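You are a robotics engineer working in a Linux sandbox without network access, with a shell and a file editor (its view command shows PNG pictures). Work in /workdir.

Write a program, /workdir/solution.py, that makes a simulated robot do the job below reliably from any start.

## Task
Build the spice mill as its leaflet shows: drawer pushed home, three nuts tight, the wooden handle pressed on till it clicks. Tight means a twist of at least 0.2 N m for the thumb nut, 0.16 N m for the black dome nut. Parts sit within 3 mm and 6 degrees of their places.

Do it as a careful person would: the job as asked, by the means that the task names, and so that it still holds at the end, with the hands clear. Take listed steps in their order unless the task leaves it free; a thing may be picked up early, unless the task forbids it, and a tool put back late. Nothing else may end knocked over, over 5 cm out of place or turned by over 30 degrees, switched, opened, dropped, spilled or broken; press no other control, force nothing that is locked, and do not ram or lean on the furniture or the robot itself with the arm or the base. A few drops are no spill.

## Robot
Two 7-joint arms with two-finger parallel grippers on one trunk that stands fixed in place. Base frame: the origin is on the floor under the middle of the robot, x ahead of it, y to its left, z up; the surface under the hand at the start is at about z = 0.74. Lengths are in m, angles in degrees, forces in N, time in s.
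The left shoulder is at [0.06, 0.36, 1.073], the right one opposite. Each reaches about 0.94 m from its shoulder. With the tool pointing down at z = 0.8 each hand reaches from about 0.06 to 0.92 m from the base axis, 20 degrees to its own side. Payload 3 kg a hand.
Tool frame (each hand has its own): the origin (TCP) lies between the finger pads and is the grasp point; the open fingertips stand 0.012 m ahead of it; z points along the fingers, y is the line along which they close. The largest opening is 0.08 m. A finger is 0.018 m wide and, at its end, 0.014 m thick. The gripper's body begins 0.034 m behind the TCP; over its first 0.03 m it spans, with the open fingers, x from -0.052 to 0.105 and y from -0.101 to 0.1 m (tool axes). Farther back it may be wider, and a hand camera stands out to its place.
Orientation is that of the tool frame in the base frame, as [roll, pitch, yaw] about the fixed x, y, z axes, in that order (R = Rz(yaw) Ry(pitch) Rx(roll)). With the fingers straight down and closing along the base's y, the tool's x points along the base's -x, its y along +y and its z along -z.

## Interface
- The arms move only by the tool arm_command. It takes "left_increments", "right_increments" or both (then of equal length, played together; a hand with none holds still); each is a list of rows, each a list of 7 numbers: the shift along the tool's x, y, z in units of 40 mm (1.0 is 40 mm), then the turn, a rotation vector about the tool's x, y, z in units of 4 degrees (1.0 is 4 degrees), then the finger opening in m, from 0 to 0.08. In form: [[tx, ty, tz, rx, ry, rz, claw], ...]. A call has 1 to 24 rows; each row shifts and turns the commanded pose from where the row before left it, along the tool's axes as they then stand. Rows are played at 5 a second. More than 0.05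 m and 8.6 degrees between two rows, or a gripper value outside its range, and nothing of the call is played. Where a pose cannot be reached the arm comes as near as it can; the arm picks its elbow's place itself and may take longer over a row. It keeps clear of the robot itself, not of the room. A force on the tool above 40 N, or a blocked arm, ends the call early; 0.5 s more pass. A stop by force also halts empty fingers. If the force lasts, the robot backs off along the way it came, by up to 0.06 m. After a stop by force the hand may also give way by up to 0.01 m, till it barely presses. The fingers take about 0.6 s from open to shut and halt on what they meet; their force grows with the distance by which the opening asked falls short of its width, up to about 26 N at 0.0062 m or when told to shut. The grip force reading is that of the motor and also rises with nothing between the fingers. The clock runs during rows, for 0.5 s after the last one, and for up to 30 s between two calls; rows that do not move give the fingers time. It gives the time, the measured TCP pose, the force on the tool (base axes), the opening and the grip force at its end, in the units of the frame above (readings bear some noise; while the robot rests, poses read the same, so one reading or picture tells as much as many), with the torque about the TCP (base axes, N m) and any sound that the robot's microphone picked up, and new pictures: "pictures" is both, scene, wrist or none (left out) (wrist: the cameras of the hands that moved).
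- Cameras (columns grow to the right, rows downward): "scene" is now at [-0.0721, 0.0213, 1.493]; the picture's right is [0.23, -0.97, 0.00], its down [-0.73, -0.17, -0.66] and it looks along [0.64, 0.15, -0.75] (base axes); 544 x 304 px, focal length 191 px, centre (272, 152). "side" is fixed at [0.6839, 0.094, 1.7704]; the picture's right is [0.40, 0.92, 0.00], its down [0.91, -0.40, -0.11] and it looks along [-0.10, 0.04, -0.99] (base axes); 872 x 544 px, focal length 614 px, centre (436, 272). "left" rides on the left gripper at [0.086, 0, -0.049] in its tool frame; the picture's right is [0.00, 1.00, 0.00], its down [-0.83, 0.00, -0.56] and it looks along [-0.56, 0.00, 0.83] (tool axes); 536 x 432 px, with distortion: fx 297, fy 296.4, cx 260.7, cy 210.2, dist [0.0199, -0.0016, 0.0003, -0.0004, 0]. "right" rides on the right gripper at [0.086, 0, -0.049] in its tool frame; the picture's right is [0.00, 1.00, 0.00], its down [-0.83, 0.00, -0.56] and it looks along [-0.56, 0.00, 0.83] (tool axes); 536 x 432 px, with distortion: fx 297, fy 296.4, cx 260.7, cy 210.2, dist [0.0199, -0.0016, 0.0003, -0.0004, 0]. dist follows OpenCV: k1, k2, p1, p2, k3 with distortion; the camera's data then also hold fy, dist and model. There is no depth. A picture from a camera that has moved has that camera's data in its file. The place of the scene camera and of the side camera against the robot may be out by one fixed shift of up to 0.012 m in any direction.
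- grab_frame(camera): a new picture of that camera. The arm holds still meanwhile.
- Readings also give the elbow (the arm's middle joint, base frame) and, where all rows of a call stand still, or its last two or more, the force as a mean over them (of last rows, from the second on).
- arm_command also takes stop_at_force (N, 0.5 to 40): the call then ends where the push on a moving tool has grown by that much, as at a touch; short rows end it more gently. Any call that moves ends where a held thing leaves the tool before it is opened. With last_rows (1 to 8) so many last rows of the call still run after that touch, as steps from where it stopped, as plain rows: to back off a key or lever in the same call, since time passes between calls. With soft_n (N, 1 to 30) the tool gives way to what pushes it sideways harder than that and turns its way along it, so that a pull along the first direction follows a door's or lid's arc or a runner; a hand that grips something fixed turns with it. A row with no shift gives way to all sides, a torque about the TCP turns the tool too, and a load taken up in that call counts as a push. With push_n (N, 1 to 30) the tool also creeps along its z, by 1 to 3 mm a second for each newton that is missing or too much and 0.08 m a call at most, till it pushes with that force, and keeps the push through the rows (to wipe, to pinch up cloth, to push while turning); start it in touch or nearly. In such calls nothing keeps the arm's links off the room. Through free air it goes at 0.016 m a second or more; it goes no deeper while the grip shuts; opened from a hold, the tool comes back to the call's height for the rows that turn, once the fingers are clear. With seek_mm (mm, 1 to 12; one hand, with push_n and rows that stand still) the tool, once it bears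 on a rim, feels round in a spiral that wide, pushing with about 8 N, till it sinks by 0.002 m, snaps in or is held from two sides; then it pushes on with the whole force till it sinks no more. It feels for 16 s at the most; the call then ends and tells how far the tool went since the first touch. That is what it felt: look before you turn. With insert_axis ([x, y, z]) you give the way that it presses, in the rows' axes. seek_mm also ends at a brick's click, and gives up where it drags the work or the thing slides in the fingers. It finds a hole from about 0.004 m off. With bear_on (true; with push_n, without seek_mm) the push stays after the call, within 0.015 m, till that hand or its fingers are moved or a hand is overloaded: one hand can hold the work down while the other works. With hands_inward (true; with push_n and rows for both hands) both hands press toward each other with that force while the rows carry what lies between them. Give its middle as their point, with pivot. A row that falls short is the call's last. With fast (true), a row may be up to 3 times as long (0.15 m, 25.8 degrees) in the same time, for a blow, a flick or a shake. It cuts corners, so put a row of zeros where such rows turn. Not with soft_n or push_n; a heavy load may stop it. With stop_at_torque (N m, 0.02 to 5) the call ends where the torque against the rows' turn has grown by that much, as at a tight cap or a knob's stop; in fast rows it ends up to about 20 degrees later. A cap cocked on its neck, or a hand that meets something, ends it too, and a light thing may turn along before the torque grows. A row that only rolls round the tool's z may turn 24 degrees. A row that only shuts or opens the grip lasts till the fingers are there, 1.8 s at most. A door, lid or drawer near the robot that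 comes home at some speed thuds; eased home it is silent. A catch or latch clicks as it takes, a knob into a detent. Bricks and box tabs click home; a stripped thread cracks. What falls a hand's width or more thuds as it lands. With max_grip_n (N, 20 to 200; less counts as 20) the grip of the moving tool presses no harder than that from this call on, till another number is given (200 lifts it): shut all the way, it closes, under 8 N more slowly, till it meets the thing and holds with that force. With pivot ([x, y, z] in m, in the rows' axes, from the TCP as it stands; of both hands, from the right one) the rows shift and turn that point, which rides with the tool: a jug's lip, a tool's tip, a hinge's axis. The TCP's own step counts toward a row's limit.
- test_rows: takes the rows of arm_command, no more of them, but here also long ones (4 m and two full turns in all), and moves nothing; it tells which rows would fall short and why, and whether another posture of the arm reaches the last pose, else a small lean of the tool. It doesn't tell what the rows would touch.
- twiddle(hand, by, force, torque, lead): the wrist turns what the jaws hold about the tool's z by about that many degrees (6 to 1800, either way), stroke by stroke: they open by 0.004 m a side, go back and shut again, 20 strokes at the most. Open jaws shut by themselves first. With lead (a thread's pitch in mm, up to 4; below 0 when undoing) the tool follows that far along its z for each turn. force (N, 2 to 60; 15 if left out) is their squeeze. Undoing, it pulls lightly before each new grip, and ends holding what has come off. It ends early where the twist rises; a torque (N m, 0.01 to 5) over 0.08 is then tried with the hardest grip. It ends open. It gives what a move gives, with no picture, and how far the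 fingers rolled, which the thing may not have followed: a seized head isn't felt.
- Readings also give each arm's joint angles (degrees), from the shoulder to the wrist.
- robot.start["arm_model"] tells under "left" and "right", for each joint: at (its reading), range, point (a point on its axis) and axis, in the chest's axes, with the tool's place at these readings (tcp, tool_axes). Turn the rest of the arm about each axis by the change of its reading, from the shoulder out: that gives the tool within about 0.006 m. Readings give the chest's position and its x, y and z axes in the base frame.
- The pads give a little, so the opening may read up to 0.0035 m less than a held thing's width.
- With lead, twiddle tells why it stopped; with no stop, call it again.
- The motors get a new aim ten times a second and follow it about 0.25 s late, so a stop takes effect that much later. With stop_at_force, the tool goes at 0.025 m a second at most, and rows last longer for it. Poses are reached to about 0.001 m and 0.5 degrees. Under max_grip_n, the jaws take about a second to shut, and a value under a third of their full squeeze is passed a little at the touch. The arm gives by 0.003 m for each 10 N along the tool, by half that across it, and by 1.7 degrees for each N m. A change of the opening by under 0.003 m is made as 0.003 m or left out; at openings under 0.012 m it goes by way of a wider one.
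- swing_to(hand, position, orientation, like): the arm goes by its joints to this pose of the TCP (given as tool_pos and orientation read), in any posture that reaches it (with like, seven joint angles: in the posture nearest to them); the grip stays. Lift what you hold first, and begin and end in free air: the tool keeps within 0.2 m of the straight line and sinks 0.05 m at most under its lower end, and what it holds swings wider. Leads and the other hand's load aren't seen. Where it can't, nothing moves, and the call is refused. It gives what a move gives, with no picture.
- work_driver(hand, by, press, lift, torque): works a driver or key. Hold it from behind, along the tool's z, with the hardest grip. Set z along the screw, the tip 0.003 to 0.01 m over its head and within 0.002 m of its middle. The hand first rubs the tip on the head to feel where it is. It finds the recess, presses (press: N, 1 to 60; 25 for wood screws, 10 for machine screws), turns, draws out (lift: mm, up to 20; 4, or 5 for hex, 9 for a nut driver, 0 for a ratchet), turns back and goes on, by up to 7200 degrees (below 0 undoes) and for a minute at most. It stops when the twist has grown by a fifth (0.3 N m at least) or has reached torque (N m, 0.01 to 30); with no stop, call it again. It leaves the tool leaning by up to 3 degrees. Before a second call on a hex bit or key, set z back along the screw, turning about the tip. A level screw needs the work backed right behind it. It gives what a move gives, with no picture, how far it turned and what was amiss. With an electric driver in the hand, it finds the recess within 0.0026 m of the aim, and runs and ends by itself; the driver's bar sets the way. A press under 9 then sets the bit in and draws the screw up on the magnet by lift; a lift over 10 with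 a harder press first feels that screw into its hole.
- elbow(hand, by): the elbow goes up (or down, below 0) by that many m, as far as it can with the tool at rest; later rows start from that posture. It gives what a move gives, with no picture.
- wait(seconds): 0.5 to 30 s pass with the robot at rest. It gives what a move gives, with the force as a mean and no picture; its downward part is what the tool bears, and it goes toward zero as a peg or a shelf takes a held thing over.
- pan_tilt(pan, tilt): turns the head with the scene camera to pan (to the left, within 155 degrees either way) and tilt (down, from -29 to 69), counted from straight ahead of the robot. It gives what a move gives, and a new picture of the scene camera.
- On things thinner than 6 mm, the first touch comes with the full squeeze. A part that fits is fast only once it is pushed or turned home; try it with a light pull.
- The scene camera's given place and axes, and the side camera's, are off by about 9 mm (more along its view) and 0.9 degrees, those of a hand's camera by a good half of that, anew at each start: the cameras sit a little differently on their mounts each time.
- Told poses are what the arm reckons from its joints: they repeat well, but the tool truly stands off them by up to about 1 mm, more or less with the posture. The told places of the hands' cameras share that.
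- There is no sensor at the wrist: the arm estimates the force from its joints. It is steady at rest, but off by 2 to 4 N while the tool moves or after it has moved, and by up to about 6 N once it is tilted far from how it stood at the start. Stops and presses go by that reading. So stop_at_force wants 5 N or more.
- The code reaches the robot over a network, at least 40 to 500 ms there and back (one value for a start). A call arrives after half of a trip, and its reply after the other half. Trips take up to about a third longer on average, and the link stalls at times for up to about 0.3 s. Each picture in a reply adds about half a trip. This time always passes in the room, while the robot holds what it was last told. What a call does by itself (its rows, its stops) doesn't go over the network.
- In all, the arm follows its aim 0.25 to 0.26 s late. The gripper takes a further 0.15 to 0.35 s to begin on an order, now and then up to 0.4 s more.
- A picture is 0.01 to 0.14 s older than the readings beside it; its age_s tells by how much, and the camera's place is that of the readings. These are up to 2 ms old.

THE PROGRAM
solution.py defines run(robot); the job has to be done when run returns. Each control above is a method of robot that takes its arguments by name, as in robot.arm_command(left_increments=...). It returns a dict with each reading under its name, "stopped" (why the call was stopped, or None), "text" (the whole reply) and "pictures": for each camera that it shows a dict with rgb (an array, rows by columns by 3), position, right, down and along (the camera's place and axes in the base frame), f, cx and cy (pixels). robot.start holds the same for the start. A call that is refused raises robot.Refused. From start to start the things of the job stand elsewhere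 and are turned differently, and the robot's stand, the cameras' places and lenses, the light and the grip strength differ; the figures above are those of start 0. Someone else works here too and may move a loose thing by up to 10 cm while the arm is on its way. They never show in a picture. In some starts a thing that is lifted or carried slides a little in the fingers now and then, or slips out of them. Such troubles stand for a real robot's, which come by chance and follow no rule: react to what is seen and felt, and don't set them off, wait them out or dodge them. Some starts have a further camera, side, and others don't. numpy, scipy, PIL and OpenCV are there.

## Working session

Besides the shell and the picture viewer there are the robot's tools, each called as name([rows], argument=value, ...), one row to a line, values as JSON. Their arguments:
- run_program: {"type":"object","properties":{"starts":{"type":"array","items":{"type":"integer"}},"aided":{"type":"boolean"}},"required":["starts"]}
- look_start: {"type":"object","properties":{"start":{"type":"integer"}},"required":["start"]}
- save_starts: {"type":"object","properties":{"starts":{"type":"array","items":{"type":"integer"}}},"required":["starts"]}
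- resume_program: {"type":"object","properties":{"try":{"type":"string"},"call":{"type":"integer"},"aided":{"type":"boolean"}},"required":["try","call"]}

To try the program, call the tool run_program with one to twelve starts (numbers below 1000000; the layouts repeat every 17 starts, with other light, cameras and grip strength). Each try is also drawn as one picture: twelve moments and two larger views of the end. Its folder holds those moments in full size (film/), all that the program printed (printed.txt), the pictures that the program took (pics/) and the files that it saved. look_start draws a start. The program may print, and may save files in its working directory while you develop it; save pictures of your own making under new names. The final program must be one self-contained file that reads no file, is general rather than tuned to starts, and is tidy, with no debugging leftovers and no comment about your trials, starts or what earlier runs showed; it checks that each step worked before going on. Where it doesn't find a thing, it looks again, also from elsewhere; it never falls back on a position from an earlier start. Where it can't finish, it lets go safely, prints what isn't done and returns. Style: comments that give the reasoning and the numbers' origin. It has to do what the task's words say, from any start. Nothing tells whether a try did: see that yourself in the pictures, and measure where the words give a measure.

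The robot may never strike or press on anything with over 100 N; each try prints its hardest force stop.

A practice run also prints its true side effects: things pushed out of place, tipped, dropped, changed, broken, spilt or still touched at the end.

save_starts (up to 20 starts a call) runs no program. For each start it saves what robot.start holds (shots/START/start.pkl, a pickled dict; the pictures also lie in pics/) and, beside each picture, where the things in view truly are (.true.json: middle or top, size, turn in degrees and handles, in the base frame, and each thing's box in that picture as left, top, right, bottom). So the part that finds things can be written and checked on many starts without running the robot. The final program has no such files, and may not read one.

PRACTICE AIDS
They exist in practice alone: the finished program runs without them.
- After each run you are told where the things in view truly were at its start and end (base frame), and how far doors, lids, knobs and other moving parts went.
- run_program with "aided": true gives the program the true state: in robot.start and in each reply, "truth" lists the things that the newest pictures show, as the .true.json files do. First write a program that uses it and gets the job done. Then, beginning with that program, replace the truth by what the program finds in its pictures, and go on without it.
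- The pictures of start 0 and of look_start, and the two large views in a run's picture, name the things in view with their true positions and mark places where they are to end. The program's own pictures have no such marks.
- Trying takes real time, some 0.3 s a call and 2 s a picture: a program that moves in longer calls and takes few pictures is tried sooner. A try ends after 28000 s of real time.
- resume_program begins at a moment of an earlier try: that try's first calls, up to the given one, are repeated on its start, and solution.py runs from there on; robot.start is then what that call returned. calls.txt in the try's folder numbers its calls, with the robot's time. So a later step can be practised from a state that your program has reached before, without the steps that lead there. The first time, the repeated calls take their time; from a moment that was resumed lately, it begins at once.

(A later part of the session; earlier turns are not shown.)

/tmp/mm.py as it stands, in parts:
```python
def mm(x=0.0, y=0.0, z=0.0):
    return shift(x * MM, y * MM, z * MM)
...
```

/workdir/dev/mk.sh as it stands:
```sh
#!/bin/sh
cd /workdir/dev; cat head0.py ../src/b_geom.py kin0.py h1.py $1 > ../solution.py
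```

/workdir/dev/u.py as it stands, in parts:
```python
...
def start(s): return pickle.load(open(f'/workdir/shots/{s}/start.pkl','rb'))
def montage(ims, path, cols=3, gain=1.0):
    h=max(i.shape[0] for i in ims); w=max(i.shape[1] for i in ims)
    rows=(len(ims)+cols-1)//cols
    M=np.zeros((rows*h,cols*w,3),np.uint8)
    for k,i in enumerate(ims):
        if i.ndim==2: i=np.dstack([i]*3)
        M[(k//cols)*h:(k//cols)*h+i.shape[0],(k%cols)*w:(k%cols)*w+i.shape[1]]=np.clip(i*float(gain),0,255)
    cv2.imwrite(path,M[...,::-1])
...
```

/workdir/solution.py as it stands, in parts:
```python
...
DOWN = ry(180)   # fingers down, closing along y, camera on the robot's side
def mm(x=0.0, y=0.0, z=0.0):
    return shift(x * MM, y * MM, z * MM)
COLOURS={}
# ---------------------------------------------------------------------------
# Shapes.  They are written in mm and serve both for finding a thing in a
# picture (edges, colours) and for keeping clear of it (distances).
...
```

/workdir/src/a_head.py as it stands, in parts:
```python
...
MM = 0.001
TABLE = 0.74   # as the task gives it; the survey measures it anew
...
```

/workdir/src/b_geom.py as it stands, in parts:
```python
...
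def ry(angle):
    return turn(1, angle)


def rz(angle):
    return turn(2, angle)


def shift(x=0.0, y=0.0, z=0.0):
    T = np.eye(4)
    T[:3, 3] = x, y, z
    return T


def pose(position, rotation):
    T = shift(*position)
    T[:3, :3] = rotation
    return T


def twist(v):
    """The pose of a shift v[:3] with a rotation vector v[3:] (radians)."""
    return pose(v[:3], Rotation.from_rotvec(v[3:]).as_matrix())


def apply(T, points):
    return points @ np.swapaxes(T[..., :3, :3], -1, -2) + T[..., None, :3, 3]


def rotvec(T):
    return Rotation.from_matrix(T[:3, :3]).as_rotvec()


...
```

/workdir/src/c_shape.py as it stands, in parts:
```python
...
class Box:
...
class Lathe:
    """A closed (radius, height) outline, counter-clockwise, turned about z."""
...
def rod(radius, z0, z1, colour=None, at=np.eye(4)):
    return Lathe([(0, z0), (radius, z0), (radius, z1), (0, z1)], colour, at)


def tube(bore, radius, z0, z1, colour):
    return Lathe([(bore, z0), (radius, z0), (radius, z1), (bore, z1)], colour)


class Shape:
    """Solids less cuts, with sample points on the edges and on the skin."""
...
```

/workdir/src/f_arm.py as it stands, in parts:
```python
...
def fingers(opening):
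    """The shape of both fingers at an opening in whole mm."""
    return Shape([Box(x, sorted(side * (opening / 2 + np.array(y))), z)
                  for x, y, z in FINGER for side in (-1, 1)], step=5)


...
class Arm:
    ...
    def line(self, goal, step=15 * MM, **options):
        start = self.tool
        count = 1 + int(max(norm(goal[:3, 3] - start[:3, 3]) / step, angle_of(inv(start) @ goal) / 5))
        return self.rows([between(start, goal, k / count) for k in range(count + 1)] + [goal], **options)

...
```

View /workdir/pics/a.png

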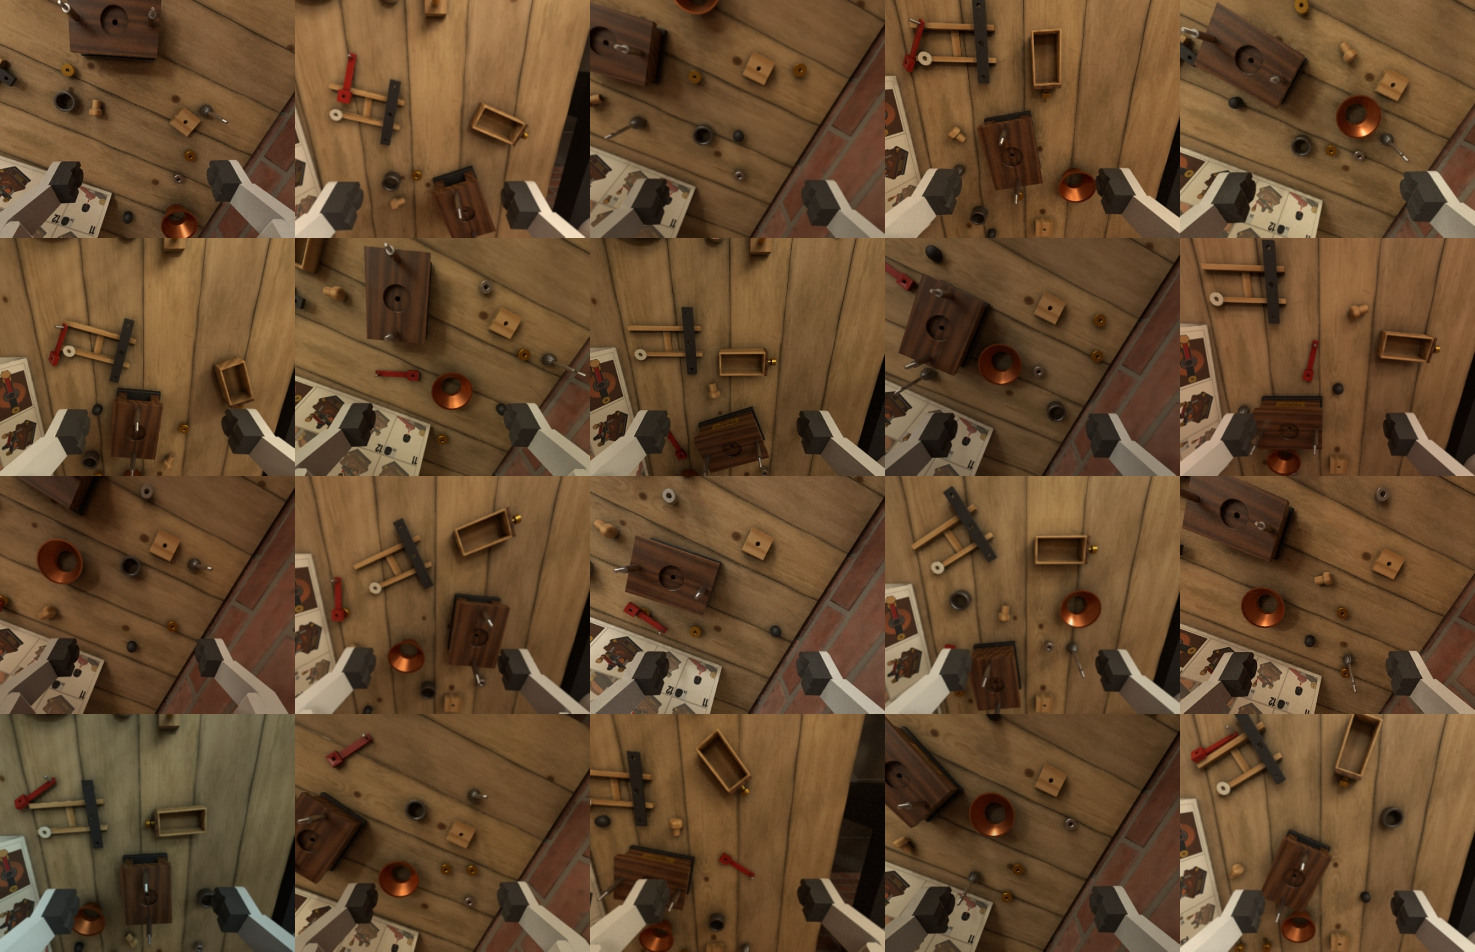

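```bash
cd /workdir; python - <<'E'
s=open('src/b_geom.py').read()
if 'def mm' not in s:
    s=s.replace('def pose(position','def mm(x=0.0, y=0.0, z=0.0):\n    return shift(x * MM, y * MM, z * MM)\n\n\ndef pose(position')
    open('src/b_geom.py','w').write(s)
E
cat > src/d_parts.py <<'E'
# ---------------------------------------------------------------------------
# The kit.  Sizes were measured in close pictures of the parts.  Each origin
# is the middle of the underside; the case's +x is its open end.
# ---------------------------------------------------------------------------

COLOURS = dict(wood=0, walnut=0, black=0, steel=0, iron=0, brass=0, copper=0, red=0, white=0)

CASE = Shape([Box((-78, 78), (-55, 55), (0, 12), "black"), Box((-72, 72), (-47.5, 47.5), (12, 50), "walnut"),
              Box((-78, 78), (-55, 55), (50, 64), "walnut")]
             + [Lathe([(0, 64), (6, 64), (6, 105), (3, 105), (3, 125), (0, 125)], "steel", mm(x)) for x in (-64, 64)],
             [Box((-40, 90), (-28, 28), (12, 50)), rod(23.4, 56, 64), rod(4.3, 50, 56)], step=3)
DRAWER = Shape([Box((-63.5, 38), (-27.5, 27.5), (0, 35.5), "wood"), Box((38, 44.4), (-27.5, 27.5), (0, 35.5), "walnut"),
                Lathe([(0, 44.4), (4, 44.4), (4, 55.5), (8.5, 55.5), (8.5, 64.5), (0, 64.5)], "brass",
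                      mm(z=17.7) @ ry(90))],
               [Box((-60, 34.5), (-24, 24), (3, 35.5))], step=3)
RING = Shape([tube(17, 23, 0, 22, "iron")])
SPINDLE = Shape([Lathe([(0, 0), (4, 0), (4, 5), (15.5, 5), (7, 25), (0, 25)], "iron"), rod(4, 25, 81, "steel"),
                 Box((-3, 3), (-3, 3), (81, 92), "steel"), rod(3, 92, 105, "steel")])
HOPPER = Shape([Lathe([(23.5, 0), (29, 0), (29, 14), (46, 38), (46, 40), (43, 40), (22, 15), (22, 13)], "copper")], step=3)
BAR = Shape([Box((-76, 76), (-11, 11), (0, 8), "black")], [rod(4.6, 0, 8), rod(3.9, 0, 8, at=mm(-64)), rod(3.9, 0, 8, at=mm(64))])
NUT = Shape([Lathe([(3.3, 0), (8.8, 0), (8.8, 4), (13.3, 4), (13.3, 15), (3.3, 15)], "brass")])
WASHER = Shape([tube(4.4, 13, 0, 4, "white")])
COLLAR = Shape([tube(4.4, 12.3, 0, 16, "steel")])
CRANK = Shape([Box((-12, 12), (-12, 12), (0, 10), "red"), Box((12, 91), (-7, 7), (0, 4), "red"), rod(3, 4, 22, "steel", mm(83.5))],
              [Box((-3.4, 3.4), (-3.4, 3.4), (0, 10))])
DOME = Shape([Lathe([(3, 0), (12.7, 0), (12.7, 12), (11.5, 16.5), (9.5, 18.5), (6.5, 20.5), (3.5, 21.6), (0, 22), (0, 15), (3, 15)], "black")])
HANDLE = Shape([Lathe([(2.8, 0), (9, 0), (9, 18.5), (14, 22.65), (14, 31), (13.4, 33), (11.2, 35.3), (0, 36), (0, 20), (2.8, 20)], "wood")])
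REST = Shape([Box((-35, -25), (-80, 80), (0, 14), "wood"), Box((25, 35), (-80, 80), (0, 14), "wood"), Box((-25, 25), (-7, 7), (0, 7), "wood")], step=3)
HOLDER = Shape([Box((-25, 25), (-25, 25), (0, 18), "wood")], [rod(5, 0, 18)], step=3)
E
cat > src/e_view.py <<'E'
# ---------------------------------------------------------------------------
# Pictures.
# ---------------------------------------------------------------------------

class Grid:
    """Square cells on the table, rows along x and columns along y."""

    def __init__(self, low, high, cell):
        self.low, self.cell = np.array(low, float), cell
        self.shape = tuple(int(n) for n in np.ceil((np.array(high) - low) / cell))

    def index(self, points):
        cells = np.rint((points[..., :2] - self.low) / self.cell).astype(np.intp)
        return np.clip(cells[..., 0], 0, self.shape[0] - 1), np.clip(cells[..., 1], 0, self.shape[1] - 1)

    def points(self, rows, columns, z=TABLE):
        return np.stack(np.broadcast_arrays(self.low[0] + rows * self.cell, self.low[1] + columns * self.cell, z), -1)


class View:
    """A hand camera's picture, freed of distortion."""

    def __init__(self, picture, arm):
        axes = np.c_[picture["right"], picture["down"], picture["along"]]
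        self.arm, self.told = arm, pose(picture["position"], Rotation.from_matrix(axes).as_matrix())
        # The told centre counts from the picture's corner, not from the first pixel's middle.
        self.lens = np.array([[picture["f"], 0, picture["cx"] - 0.5],
                              [0, picture.get("fy", picture["f"]), picture["cy"] - 0.5], [0, 0, 1]])
        rgb = np.asarray(picture["rgb"], np.float32)
        maps = cv2.initUndistortRectifyMap(self.lens, np.array(picture.get("dist", [0] * 5), float), None,
                                           self.lens, rgb.shape[1::-1], cv2.CV_32FC1)
        self.rgb = np.maximum(cv2.remap(rgb, *maps, cv2.INTER_CUBIC, borderMode=cv2.BORDER_REPLICATE), 0)
        self.clear = cv2.remap(np.ones(rgb.shape[:2], np.uint8), *maps, cv2.INTER_NEAREST)
        for box in fingers(round(arm.opening / MM)).solids:
            corners = self.project(np.array(list(product(*zip(box.low, box.high)))), inv(CAMERA @ arm.mount))
            cv2.fillConvexPoly(self.clear, cv2.convexHull(np.rint(corners).astype(np.int32)), 0)
        self.clear = cv2.erode(self.clear, np.ones((7, 7)), borderValue=0)

    @property
    def pose(self):
        return self.told @ self.arm.mount

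    @property
    def eye(self):
        return self.pose[:3, 3]

    def project(self, points, into=None):
        p = apply(inv(self.pose) if into is None else into, points) @ self.lens.T
        return p[..., :2] / np.maximum(p[..., 2:], 1e-3)

    def rays(self, points):
        p = apply(inv(self.pose), points)
        return p / p[:, 2:]

    def from_above(self, picture, grid, z=TABLE):
        """The picture as it falls on a level plane."""
        plane = np.array([[0, grid.cell, grid.low[0]], [grid.cell, 0, grid.low[1]], [0, 0, z], [0, 0, 1]])
        return cv2.warpPerspective(picture, self.lens @ inv(self.pose)[:3] @ plane, grid.shape[::-1],
                                   flags=cv2.INTER_LINEAR | cv2.WARP_INVERSE_MAP)


def blur(picture, sigma):
    return cv2.GaussianBlur(picture, (0, 0), sigma)


def grain(view, grid):
    """The table's pattern without light and shade, and where the view shows it."""
    seen = view.from_above(view.clear, grid)
    log = view.from_above(np.log(view.rgb.sum(2) + 20), grid)
    pattern = np.tanh((blur(log, 0.8) - blur(log, 5)) / 0.08)
    return (128 + 127 * pattern).astype(np.uint8), cv2.erode(seen, np.ones((19, 19)), borderValue=0)


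def shared_points(first, second, levels):
    """Cells where two patterns show the same spot of the table."""
    (a, a_seen), (b, b_seen) = first, second
    p = cv2.goodFeaturesToTrack(a, 150, 0.005, 10, mask=a_seen & b_seen, blockSize=11)
    if p is None:
        return np.zeros((2, 0, 2))
    q = cv2.calcOpticalFlowPyrLK(a, b, p, None, winSize=(19, 19), maxLevel=levels)[0]
    back = cv2.calcOpticalFlowPyrLK(b, a, q, None, winSize=(19, 19), maxLevel=levels)[0]
    p, q, back = p[:, 0], q[:, 0], back[:, 0]
    alike = [norm(u - v) < 16 and norm(u - w) < 0.5 and cv2.matchTemplate(
        cv2.getRectSubPix(a, (19, 19), u), cv2.getRectSubPix(b, (19, 19), v), cv2.TM_CCOEFF_NORMED)[0, 0] > 0.8
        for u, v, w in zip(p, q, back)]
    return p[alike], q[alike]


def calibrate(arm, views, grid):
    """Finds how the camera sits on the hand: only then does the table's grain coincide in all views."""
    x = np.zeros(6)
    for levels, tolerance in (2, 2.0), (1, 0.7), (0, 0.4):
        patterns, pairs = [grain(view, grid) for view in views], []
        for i, j in combinations(range(len(views)), 2):
            p, q = shared_points(patterns[i], patterns[j], levels)
            pairs.append((views[i], views[i].rays(grid.points(p[:, 1], p[:, 0])),
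                          views[j], views[j].rays(grid.points(q[:, 1], q[:, 0]))))

        def misfit(x):
            arm.mount, pixels = twist(x), []
            for a, a_rays, b, b_rays in pairs:
                way = a_rays @ a.pose[:3, :3].T
                spots = a.eye + way * (TABLE - a.eye[2]) / way[:, 2:]
                pixels.append(b.lens[0, 0] * (b.rays(spots) - b_rays)[:, :2].ravel())
            return np.r_[np.concatenate(pixels), 10 * x]

        S = least_squares(misfit, x, x_scale=MM, loss="cauchy", f_scale=tolerance)
        x=S.x
        arm.mount = twist(x)
    return x,len(S.fun)//2,np.median(np.abs(S.fun))
E
cat > dev/lib.py <<'E'
import glob,json,time,sys,os,pickle
from u import ld,montage,truth,start,offset
for f in sorted(glob.glob('/workdir/src/*.py')):
    if os.path.basename(f)[0] in globals().get('ONLY','abcdefgh'): exec(compile(open(f).read(),f,'exec'))
CAMERA = mm(86, 0, -49) @ ry(-34.1)
RUNS={int(r.split('start')[1]):r for r in glob.glob('/workdir/runs/02[01]_*')}
class FA:
    def __init__(s,side): s.side=side; s.mount=np.eye(4); s.opening=.08; s.wood=np.zeros(3)
def pic(f):
    p=json.load(open(f[:-4]+'.json')); p['rgb']=cv2.imread(f)[...,::-1].copy(); return p
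def survey(s,cal=True):
    out={}
    for h in('left','right'):
        a=FA(h); fn=f'/tmp/mount_{s}_{h}.npy'
        if cal and os.path.exists(fn): a.mount=np.load(fn)
        out[h]=(a,[View(pic(f),a) for f in sorted(glob.glob(RUNS[s]+f'/pics/*_{h}.png'))[1:9]])
    return out
E
cd dev; cat > v1.py <<'E'
exec(open('lib.py').read())
G=Grid((.15,-.6),(1.05,.75),.0015)
for s in sorted(RUNS):
    S=survey(s,False)
    for h,(a,V) in S.items():
        t=time.time(); x,n,m=calibrate(a,V,G); np.save(f'/tmp/mount_{s}_{h}.npy',a.mount)
        print(s,h,np.round(x[:3]*1e3,2),np.round(np.degrees(x[3:]),2),n,round(m,3),round(time.time()-t,1))
S=survey(2); ims=[]
for h,(a,V) in S.items():
    ims.append(V[2].rgb*(.5+.8*V[2].clear[...,None]))
for s in (9,14):
  for h,(a,V) in survey(s).items():
    ims.append(V[2].rgb*(.7+.8*V[2].clear[...,None]))
montage(ims,'../pics/a.png',3)
E
python v1.py
```

```text
0 left [-2.13 -3.88  0.32] [ 0.07  0.13 -0.44] 1360 0.388 1.3
0 right [-0.32  3.23  3.57] [0.36 0.04 0.21] 1060 0.59 1.4
2 left [-1.45  5.   -5.61] [0.36 0.14 0.58] 1162 0.407 1.3
2 right [ 2.93 -2.84  5.47] [ 0.54  0.32 -0.02] 1812 0.393 1.4
3 left [ 2.24 -3.13 -0.92] [-0.26 -0.21  0.51] 927 0.584 1.2
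3 right [-0.78  0.31  1.21] [ 0.67 -0.09  0.68] 1603 0.372 1.4
7 left [-0.13 -0.93 -9.73] [0.3  0.34 0.42] 1214 0.382 1.3
7 right [-0.58  3.77 -1.76] [0.34 0.26 0.26] 1188 0.443 1.3
9 left [2.69 0.39 2.2 ] [0.11 0.37 0.13] 1145 0.416 1.2
9 right [-2.96 -3.62 -3.62] [ 0.42 -0.11 -0.17] 1582 0.464 1.3
10 left [-2.57  3.11  9.91] [-0.05  0.14  0.27] 885 0.587 1.1
10 right [-7.5   0.59  1.41] [ 0.08 -0.03  0.19] 1717 0.28 1.3
11 left [-0.48  2.38 -1.36] [-0.32 -0.15  0.01] 1378 0.332 1.2
11 right [ 0.24 -1.19 -2.84] [ 0.23 -0.27 -0.11] 1556 0.375 1.3
14 left [ 1.78 -0.91 -2.49] [ 0.81  0.88 -0.49] 1268 0.376 1.1
14 right [ 2.22 -3.56 -3.03] [-0.06 -0.14  0.29] 1818 0.311 1.3
15 left [  3.97   1.45 -12.86] [ 0.13 -0.   -0.22] 1320 0.362 1.1
15 right [ 1.23 -2.32 -6.94] [ 0.38 -0.19 -0.59] 1712 0.419 1.2
16 left [ 0.49 -3.62 -2.78] [-0.3   0.03 -0.1 ] 1073 0.502 1.1
16 right [-4.14 -2.25 -5.23] [ 0.42  0.25 -0.31] 1677 0.457 1.2
```

View /workdir/pics/a.png

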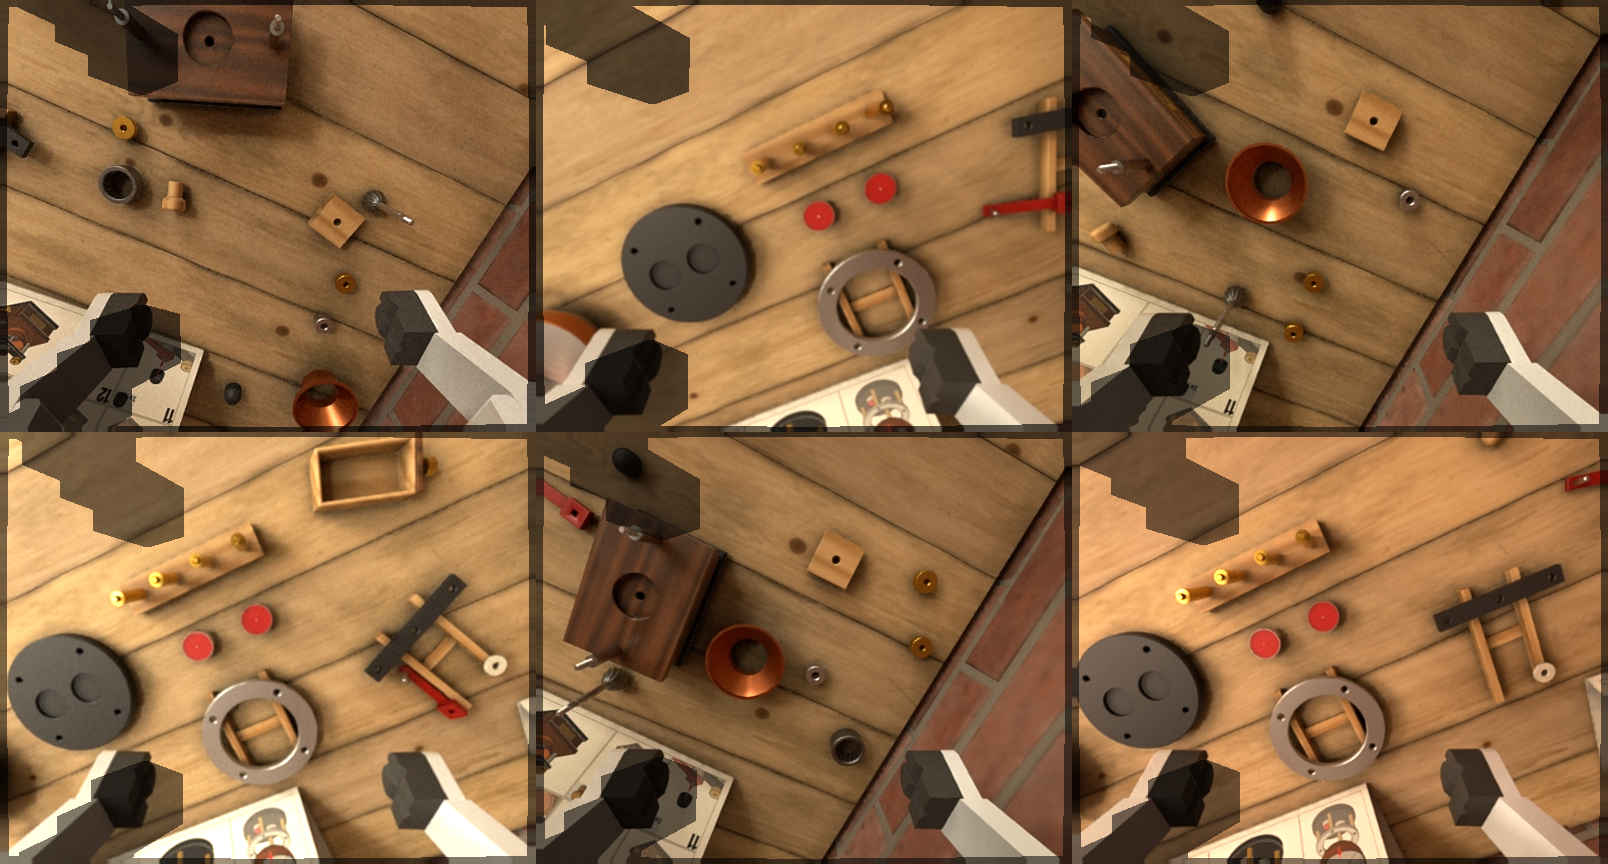

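```bash
cd /workdir/dev; cat > v2.py <<'E'
exec(open('lib.py').read())
for s in (0,1,2,3,9):
    st=start(s)
    for h in('left','right'):
        T=pose(st[h+'_tool_pos'],Rotation.from_euler('xyz',st[h+'_orientation'],degrees=True).as_matrix()); p=st['pictures'][h]
        C=inv(T)@pose(p['position'],np.c_[p['right'],p['down'],p['along']]); D=inv(CAMERA@rz(90))@C
        print(s,h,np.round(D[:3,3]*1e3,2),np.round(np.degrees(rotvec(D)),2),p['f'],p['fy'],p['cx'],p['cy'],p['dist'],p['rgb'].shape)
CAMERA=CAMERA@rz(90)
G=Grid((.15,-.6),(1.05,.75),.0015)
for s in (2,3,10):
  for h,(arm,views) in survey(s).items():
    E=np.zeros((8,6)); told=[v.told for v in views]; x=np.r_[arm.mount[:3,3],rotvec(arm.mount)]
    patterns, pairs = [grain(view, G) for view in views], []
    for i, j in combinations(range(len(views)), 2):
        p, q = shared_points(patterns[i], patterns[j], 1)
        pairs.append((views[i], views[i].rays(G.points(p[:, 1], p[:, 0])), views[j], views[j].rays(G.points(q[:, 1], q[:, 0]))))
    for mode in ('m','mz','mzE','mzf'):
        def misfit(y):
            arm.mount, pixels = twist(y[:6]), []
            z=y[6] if 'z' in mode else 0
            e=y[10:].reshape(-1,6) if 'E' in mode else np.zeros((8,6))
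            for v,t,d in zip(views,told,e): v.told=twist(np.r_[d[:3],0,0,0])@t@twist(np.r_[0,0,0,d[3:]])
            k=lambda r:(r*[1+y[7],1+y[7],1]+[y[8],y[9],0]) if 'f' in mode else r
            for a, a_rays, b, b_rays in pairs:
                way = k(a_rays) @ a.pose[:3, :3].T
                spots = a.eye + way * (TABLE+z - a.eye[2]) / way[:, 2:]
                pixels.append(b.lens[0, 0] * (b.rays(spots) - k(b_rays))[:, :2].ravel())
            return np.r_[np.concatenate(pixels), 10 * y[:10], (e/[.0005,.0005,.0005,.001,.001,.001]).ravel()*.4]
        S=least_squares(misfit,np.r_[x,0,0,0,0,np.zeros(48 if 'E' in mode else 0)],x_scale=MM,loss='cauchy',f_scale=.4); y=S.x
        print(s,h,mode,np.round(y[:3]*1e3,2),np.round(np.degrees(y[3:6]),2),np.round(y[6:10]*1e3,2),len(S.fun)//2,np.round(np.median(np.abs(S.fun)),3))
        if 'E' in mode and s==3: print(np.round(y[10:].reshape(-1,6)*[1e3,1e3,1e3,57,57,57],2))
E
python v2.py
```

```text
0 left [ 0.2  -0.55  1.02] [-0.16  0.06  0.05] 297.0 296.4 260.7 210.2 [ 0.0199 -0.0016  0.0003 -0.0004  0.    ] (432, 536, 3)
0 right [ 0.4  -0.8  -0.42] [-0.16  0.03 -0.04] 297.0 296.4 260.7 210.2 [ 0.0199 -0.0016  0.0003 -0.0004  0.    ] (432, 536, 3)
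1 left [-0.1  -0.23  0.69] [-0.07 -0.12 -0.03] 297.0 296.4 260.7 210.2 [ 0.0199 -0.0016  0.0003 -0.0004  0.    ] (432, 536, 3)
1 right [0.39 0.54 0.43] [-0.13 -0.06 -0.08] 297.0 296.4 260.7 210.2 [ 0.0199 -0.0016  0.0003 -0.0004  0.    ] (432, 536, 3)
2 left [-0.08 -0.53  0.61] [-0.19  0.06  0.04] 297.0 296.4 260.7 210.2 [ 0.0199 -0.0016  0.0003 -0.0004  0.    ] (432, 536, 3)
2 right [ 0.1  -0.61 -0.53] [-0.15  0.02  0.02] 297.0 296.4 260.7 210.2 [ 0.0199 -0.0016  0.0003 -0.0004  0.    ] (432, 536, 3)
3 left [-0.3  -0.7   0.49] [-0.17 -0.02  0.02] 297.0 296.4 260.7 210.2 [ 0.0199 -0.0016  0.0003 -0.0004  0.    ] (432, 536, 3)
3 right [-0.75 -0.11  0.17] [-0.11  0.01 -0.05] 297.0 296.4 260.7 210.2 [ 0.0199 -0.0016  0.0003 -0.0004  0.    ] (432, 536, 3)
9 left [-0.18 -0.32  0.69] [-0.06 -0.   -0.05] 297.0 296.4 260.7 210.2 [ 0.0199 -0.0016  0.0003 -0.0004  0.    ] (432, 536, 3)
9 right [-0.05  0.28  0.31] [-0.09  0.02 -0.06] 297.0 296.4 260.7 210.2 [ 0.0199 -0.0016  0.0003 -0.0004  0.    ] (432, 536, 3)
2 left m [-1.52  5.2  -5.65] [0.38 0.15 0.58] [0. 0. 0. 0.] 1316 0.4
2 left mz [-1.46  4.8  -4.03] [0.38 0.14 0.58] [-2.08  0.    0.    0.  ] 1316 0.392
2 left mzE [-1.38  4.98 -6.26] [0.38 0.16 0.53] [ 0.57 -0.   -0.   -0.  ] 1316 0.369
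2 left mzf [ -2.26   4.99 -15.44] [0.03 0.15 0.59] [ -2.14 -29.15   1.76  -6.5 ] 1316 0.395
2 right m [ 2.89 -2.81  5.56] [ 0.55  0.33 -0.02] [0. 0. 0. 0.] 1980 0.446
2 right mz [ 2.88 -3.17  6.77] [ 0.54  0.32 -0.01] [-1.55  0.    0.    0.  ] 1980 0.439
2 right mzE [ 3.   -3.34  5.96] [ 0.53  0.28 -0.01] [-0.56 -0.   -0.    0.  ] 1980 0.268
2 right mzf [ 2.92 -0.83 -4.18] [ 0.17  0.32 -0.01] [ -1.35 -27.81  -0.37 -12.34] 1980 0.437
3 left m [ 2.09 -2.9  -0.91] [-0.23 -0.2   0.52] [0. 0. 0. 0.] 978 0.579
3 left mz [ 2.06 -3.31  0.35] [-0.24 -0.19  0.52] [-1.56  0.    0.    0.  ] 978 0.585
3 left mzE [ 2.08 -1.75 -6.83] [-0.19 -0.34  0.59] [ 9.28 -0.   -0.    0.  ] 978 0.518
[[-0.04  0.34  0.06 -0.12 -0.01 -0.01]
 [ 0.26 -0.15  0.19  0.    0.02  0.  ]
 [-0.25 -0.37 -0.41  0.05  0.09 -0.01]
 [-0.07  0.17 -0.14  0.06 -0.   -0.  ]
 [ 0.36  0.17 -0.64 -0.03 -0.02  0.03]
 [-0.17 -0.18  0.33 -0.02 -0.02  0.01]
 [ 0.03  0.21  0.35 -0.07 -0.01 -0.05]
 [-0.02 -0.21 -0.07  0.07  0.18  0.02]]
3 left mzf [ -0.17  -1.03 -54.34] [-2.14 -0.31  0.54] [ 1.0000e-02 -1.2279e+02  7.5100e+00 -3.8850e+01] 978 0.557
3 right m [-0.75  0.22  1.27] [ 0.66 -0.09  0.68] [0. 0. 0. 0.] 1737 0.389
3 right mz [-0.78 -0.35  3.27] [ 0.65 -0.1   0.69] [-2.54  0.    0.    0.  ] 1737 0.376
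3 right mzE [-0.79 -1.66  5.93] [ 0.57 -0.11  0.72] [-6.21 -0.    0.   -0.  ] 1737 0.307
[[-0.04 -0.18 -0.04  0.    0.    0.02]
 [-0.06  0.04 -0.01  0.03 -0.04  0.01]
 [-0.03  0.11 -0.16 -0.03 -0.03  0.01]
 [-0.03  0.01  0.   -0.01 -0.02 -0.01]
 [ 0.04  0.07 -0.06  0.05  0.04 -0.  ]
 [ 0.09 -0.19  0.08 -0.02  0.   -0.05]
 [-0.15 -0.11  0.18 -0.03  0.01 -0.03]
 [ 0.19  0.24  0.02  0.02  0.07  0.04]]
3 right mzf [ -0.39   1.08 -12.62] [ 0.14 -0.09  0.69] [ -2.2  -39.68  -1.33 -12.12] 1737 0.379
10 left m [-2.33  3.15  9.9 ] [-0.05  0.1   0.27] [0. 0. 0. 0.] 963 0.625
10 left mz [-2.33  2.72 11.32] [-0.06  0.11  0.26] [-1.78  0.    0.    0.  ] 963 0.618
10 left mzE [-2.48  4.05  5.07] [-0.03  0.09  0.28] [ 6.5  0.  -0.   0. ] 963 0.574
10 left mzf [ -4.97   6.17 -47.91] [-2.29  0.05  0.29] [   0.21 -133.34    6.89  -46.99] 963 0.608
10 right m [-7.54  0.57  1.44] [ 0.08 -0.02  0.2 ] [0. 0. 0. 0.] 1876 0.299
10 right mz [-7.54  0.66  1.12] [ 0.09 -0.02  0.2 ] [0.41 0.   0.   0.  ] 1876 0.298
10 right mzE [-7.3   0.43  1.22] [ 0.07 -0.04  0.15] [ 0.33 -0.    0.   -0.  ] 1876 0.248
10 right mzf [-6.93  1.48 -3.75] [-0.09 -0.01  0.19] [  0.7  -12.01  -1.8   -5.02] 1876 0.307
```

```bash
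cd /workdir/dev; cat > v3.py <<'E'
exec(open('lib.py').read())
for f in sorted(glob.glob('../runs/005_start4/cal_*.pkl')):
    d=ld(f); h='left' if 'left' in f else 'right'; p=d['pic']
    st=[v for v in d.values() if isinstance(v,dict) and h+'_tool_pos' in v] or [d]
    try:
        st=st[0]; T=pose(st[h+'_tool_pos'],Rotation.from_euler('xyz',st[h+'_orientation'],degrees=True).as_matrix())
    except Exception as e: print(d.keys()); break
    C=inv(T)@pose(p['position'],np.c_[p['right'],p['down'],p['along']]); D=inv(CAMERA@rz(90))@C
    print(h,np.round(D[:3,3]*1e3,2),np.round(np.degrees(rotvec(D)),2))
CAMERA=CAMERA@rz(90)
G=Grid((.15,-.6),(1.05,.75),.0015)
arm,views=survey(3)['left']
patterns=[grain(view, G) for view in views]; ims=[]
for i,j in ((1,2),(2,3),(2,5),(5,6)):
    p,q=shared_points(patterns[i],patterns[j],1)
    im=np.dstack([patterns[i][0],patterns[j][0],patterns[j][0]])*(patterns[i][1]&patterns[j][1])[...,None]; im=np.ascontiguousarray(im)
    for a,b in zip(p,q): cv2.line(im,tuple(a.astype(int)),tuple((a+(b-a)*15).astype(int)),(255,255,0),1); cv2.circle(im,tuple(a.astype(int)),2,(0,255,0))
    ys,xs=np.nonzero(im.sum(2)); ims.append(cv2.resize(im[ys.min():ys.max(),xs.min():xs.max()],None,fx=1.5,fy=1.5))
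montage(ims,'../pics/a.png',2)
E
python v3.py
```

```text
left [-0.71 -0.02  0.65] [-0.09 -0.   -0.09]
left [-0.75 -0.33  0.6 ] [-0.1   0.07 -0.17]
left [ 0.24 -0.6   1.08] [-0.01 -0.09  0.04]
left [-0.02 -0.07  1.23] [-0.19  0.07 -0.19]
left [ 0.   -1.13  0.75] [-0.13 -0.    0.1 ]
left [ 0.05 -0.33  1.39] [-0.19 -0.02 -0.12]
right [-1.09 -0.51  0.57] [-0.13  0.    0.03]
right [-0.04 -1.31  0.11] [-0.13  0.03  0.15]
right [-1.11 -0.3   0.31] [-0.04  0.07 -0.11]
right [ 0.75 -1.03  0.04] [-0.21 -0.02  0.12]
right [-0.7  -0.64 -0.13] [-0.04  0.09 -0.2 ]
right [1.15 0.04 0.05] [-0.16 -0.07  0.11]
```

View /workdir/pics/a.png

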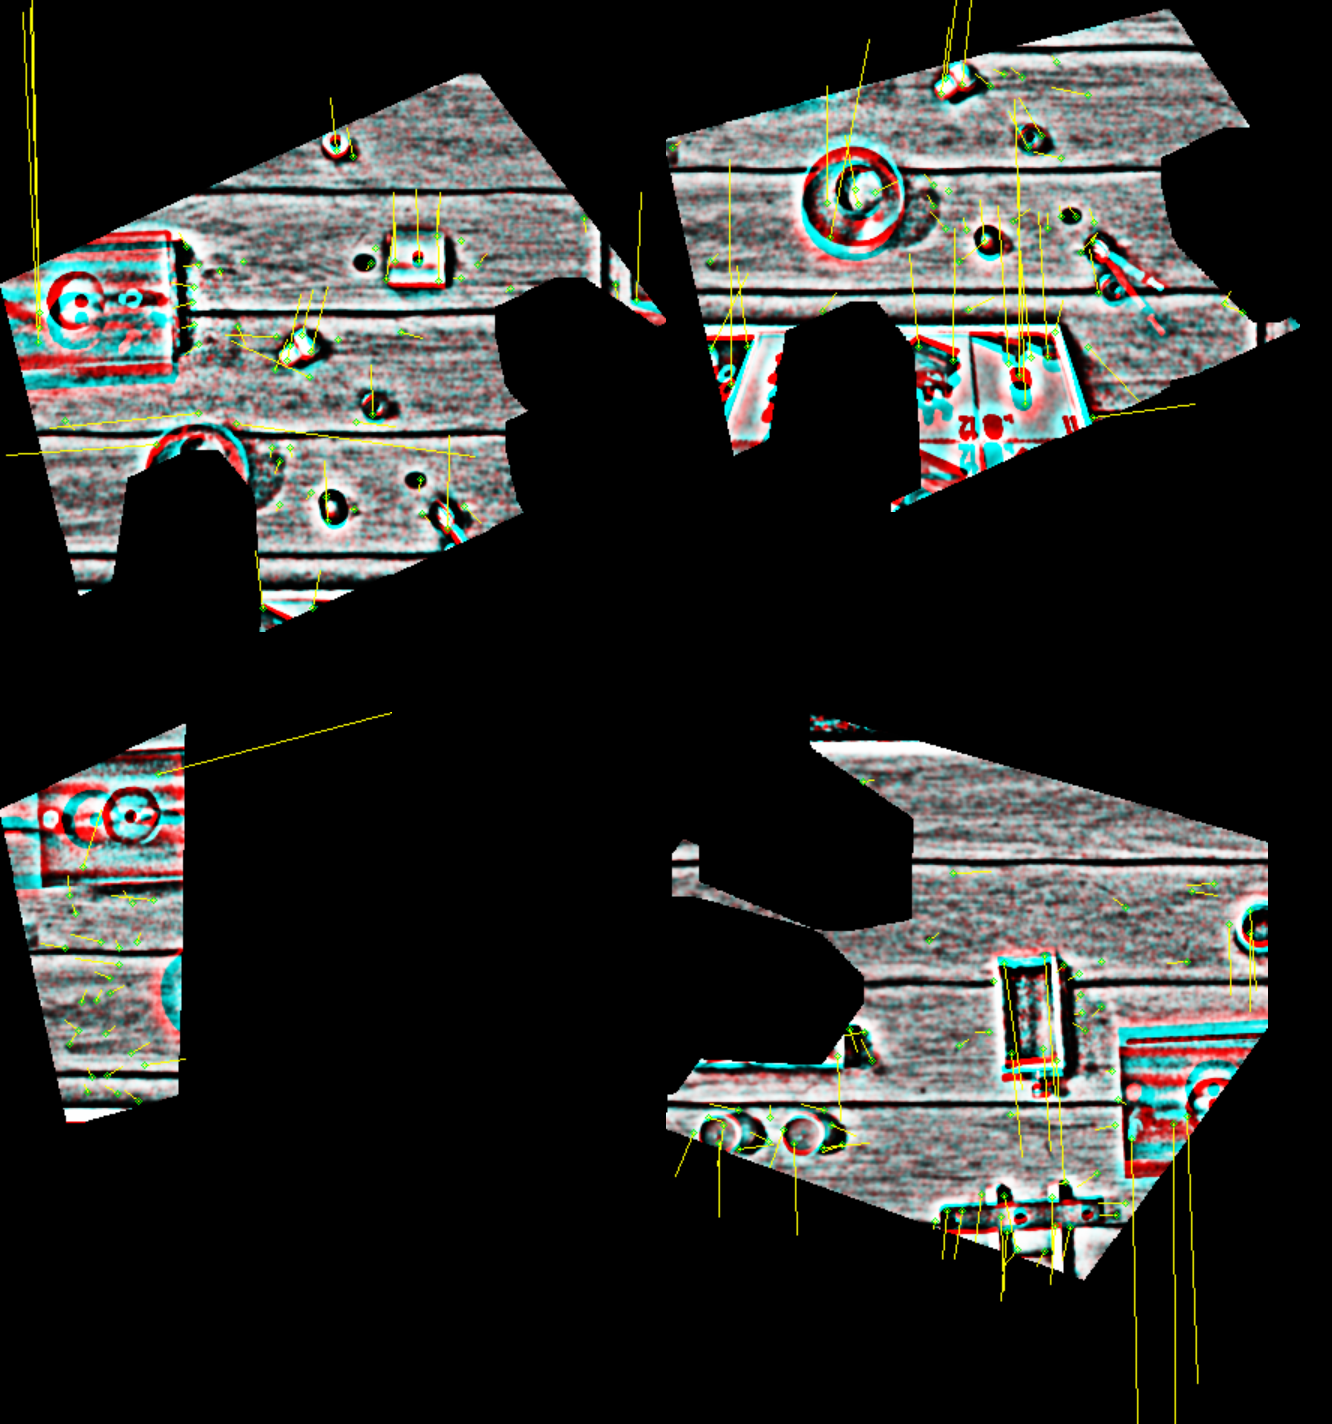

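```bash
cd /workdir/dev
sed -i 's/^CAMERA = .*/CAMERA = mm(86, 0, -49) @ ry(-34.1) @ rz(90)/' lib.py
cat > v4.py <<'E'
exec(open('lib.py').read())
G=Grid((.15,-.6),(1.05,.75),.004)
for s in (2,3,14,16):
  for h,(arm,views) in survey(s).items():
    L=np.array([v.from_above(np.log(v.rgb+4),G) for v in views]); M=np.array([v.from_above(v.clear,G)>0 for v in views])
    print(s,h,'med',[tuple(np.round(np.exp(np.median(l[m],0))).astype(int).tolist()) for l,m in zip(L,M)])
    print('   step',[np.round(np.median((L[i+1]-L[i])[M[i]&M[i+1]],0),2).tolist() for i in range(7)])
arm,views=survey(3)['left']; ims=[]
for v in (views[0],views[2],views[4]):
    l=np.log(blur(v.rgb,1.5)+4); l-=np.median(l[v.clear>0],0)
    ims+=[v.rgb*(.7+.8*v.clear[...,None]),128+300*(l[...,0]-l[...,1]),128+300*(l[...,2]-l[...,1]),128+100*l.mean(2)]
montage([cv2.resize(i,None,fx=.7,fy=.7) for i in ims],'../pics/a.png',4)
E
python v4.py
```

```text
2 left med [(123, 90, 58), (114, 84, 54), (112, 82, 53), (126, 93, 61), (138, 104, 68), (135, 101, 66), (139, 102, 66), (133, 98, 64)]
   step [[-0.07999999821186066, -0.07999999821186066, -0.07999999821186066], [-0.009999999776482582, -0.009999999776482582, -0.009999999776482582], [0.11999999731779099, 0.12999999523162842, 0.14000000059604645], [-0.10000000149011612, -0.10999999940395355, -0.11999999731779099], [-0.029999999329447746, -0.029999999329447746, -0.03999999910593033], [0.07999999821186066, 0.07999999821186066, 0.07999999821186066], [-0.03999999910593033, -0.03999999910593033, -0.03999999910593033]]
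2 right med [(139, 102, 65), (138, 102, 65), (142, 105, 67), (144, 108, 70), (114, 84, 53), (130, 94, 59), (125, 91, 56), (124, 89, 55)]
   step [[-0.019999999552965164, -0.019999999552965164, -0.009999999776482582], [0.07000000029802322, 0.07000000029802322, 0.07999999821186066], [0.10000000149011612, 0.10000000149011612, 0.11999999731779099], [-0.10000000149011612, -0.09000000357627869, -0.09000000357627869], [0.14000000059604645, 0.15000000596046448, 0.1599999964237213], [-0.03999999910593033, -0.03999999910593033, -0.05000000074505806], [-0.07000000029802322, -0.07000000029802322, -0.07999999821186066]]
3 left med [(116, 82, 49), (98, 68, 41), (108, 76, 46), (119, 84, 53), (120, 87, 54), (128, 92, 57), (119, 84, 51), (120, 85, 52)]
   step [[-0.15000000596046448, -0.15000000596046448, -0.1599999964237213], [0.11999999731779099, 0.12999999523162842, 0.14000000059604645], [0.10999999940395355, 0.11999999731779099, 0.12999999523162842], [-0.14000000059604645, -0.15000000596046448, -0.1599999964237213], [0.019999999552965164, 0.019999999552965164, 0.019999999552965164], [-0.03999999910593033, -0.03999999910593033, -0.05000000074505806], [0.029999999329447746, 0.029999999329447746, 0.029999999329447746]]
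3 right med [(114, 102, 73), (106, 95, 69), (109, 99, 73), (88, 80, 61), (87, 78, 56), (90, 80, 56), (91, 81, 57), (92, 82, 58)]
   step [[-0.05000000074505806, -0.05000000074505806, -0.03999999910593033], [0.10999999940395355, 0.10999999940395355, 0.11999999731779099], [-0.10000000149011612, -0.10000000149011612, -0.10000000149011612], [0.23999999463558197, 0.25, 0.27000001072883606], [0.05999999865889549, 0.05999999865889549, 0.07000000029802322], [-0.009999999776482582, -0.009999999776482582, -0.009999999776482582], [-0.0, -0.009999999776482582, -0.009999999776482582]]
14 left med [(94, 69, 43), (86, 63, 41), (89, 65, 43), (99, 71, 49), (118, 91, 60), (119, 90, 59), (115, 86, 55), (103, 76, 48)]
   step [[-0.03999999910593033, -0.03999999910593033, -0.03999999910593033], [0.05999999865889549, 0.07000000029802322, 0.07000000029802322], [0.12999999523162842, 0.14000000059604645, 0.15000000596046448], [-0.07000000029802322, -0.07999999821186066, -0.09000000357627869], [0.0, 0.0, -0.0], [-0.009999999776482582, -0.019999999552965164, -0.019999999552965164], [-0.05999999865889549, -0.05999999865889549, -0.07000000029802322]]
14 right med [(126, 88, 55), (118, 83, 53), (122, 87, 56), (113, 80, 51), (105, 74, 46), (112, 77, 47), (108, 74, 46), (109, 75, 46)]
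   step [[-0.029999999329447746, -0.029999999329447746, -0.019999999552965164], [0.09000000357627869, 0.10000000149011612, 0.10999999940395355], [-0.03999999910593033, -0.03999999910593033, -0.03999999910593033], [0.05999999865889549, 0.07000000029802322, 0.07999999821186066], [0.10999999940395355, 0.10999999940395355, 0.11999999731779099], [-0.05000000074505806, -0.05000000074505806, -0.05000000074505806], [-0.009999999776482582, -0.009999999776482582, -0.009999999776482582]]
16 left med [(111, 83, 54), (117, 87, 59), (109, 81, 56), (112, 82, 59), (133, 103, 69), (134, 103, 68), (133, 100, 66), (122, 93, 60)]
   step [[0.09000000357627869, 0.10000000149011612, 0.10999999940395355], [-0.07000000029802322, -0.07000000029802322, -0.07000000029802322], [0.05000000074505806, 0.05000000074505806, 0.05000000074505806], [-0.07000000029802322, -0.07999999821186066, -0.09000000357627869], [-0.009999999776482582, -0.009999999776482582, -0.019999999552965164], [-0.029999999329447746, -0.029999999329447746, -0.03999999910593033], [-0.019999999552965164, -0.019999999552965164, -0.019999999552965164]]
16 right med [(146, 110, 69), (129, 98, 62), (125, 95, 61), (131, 99, 63), (116, 87, 55), (115, 85, 52), (116, 85, 53), (119, 88, 54)]
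   step [[-0.07999999821186066, -0.07999999821186066, -0.07000000029802322], [0.03999999910593033, 0.03999999910593033, 0.05000000074505806], [0.07999999821186066, 0.07999999821186066, 0.09000000357627869], [0.009999999776482582, 0.009999999776482582, 0.019999999552965164], [0.0, 0.009999999776482582, 0.009999999776482582], [-0.019999999552965164, -0.019999999552965164, -0.019999999552965164], [0.019999999552965164, 0.009999999776482582, 0.009999999776482582]]
```

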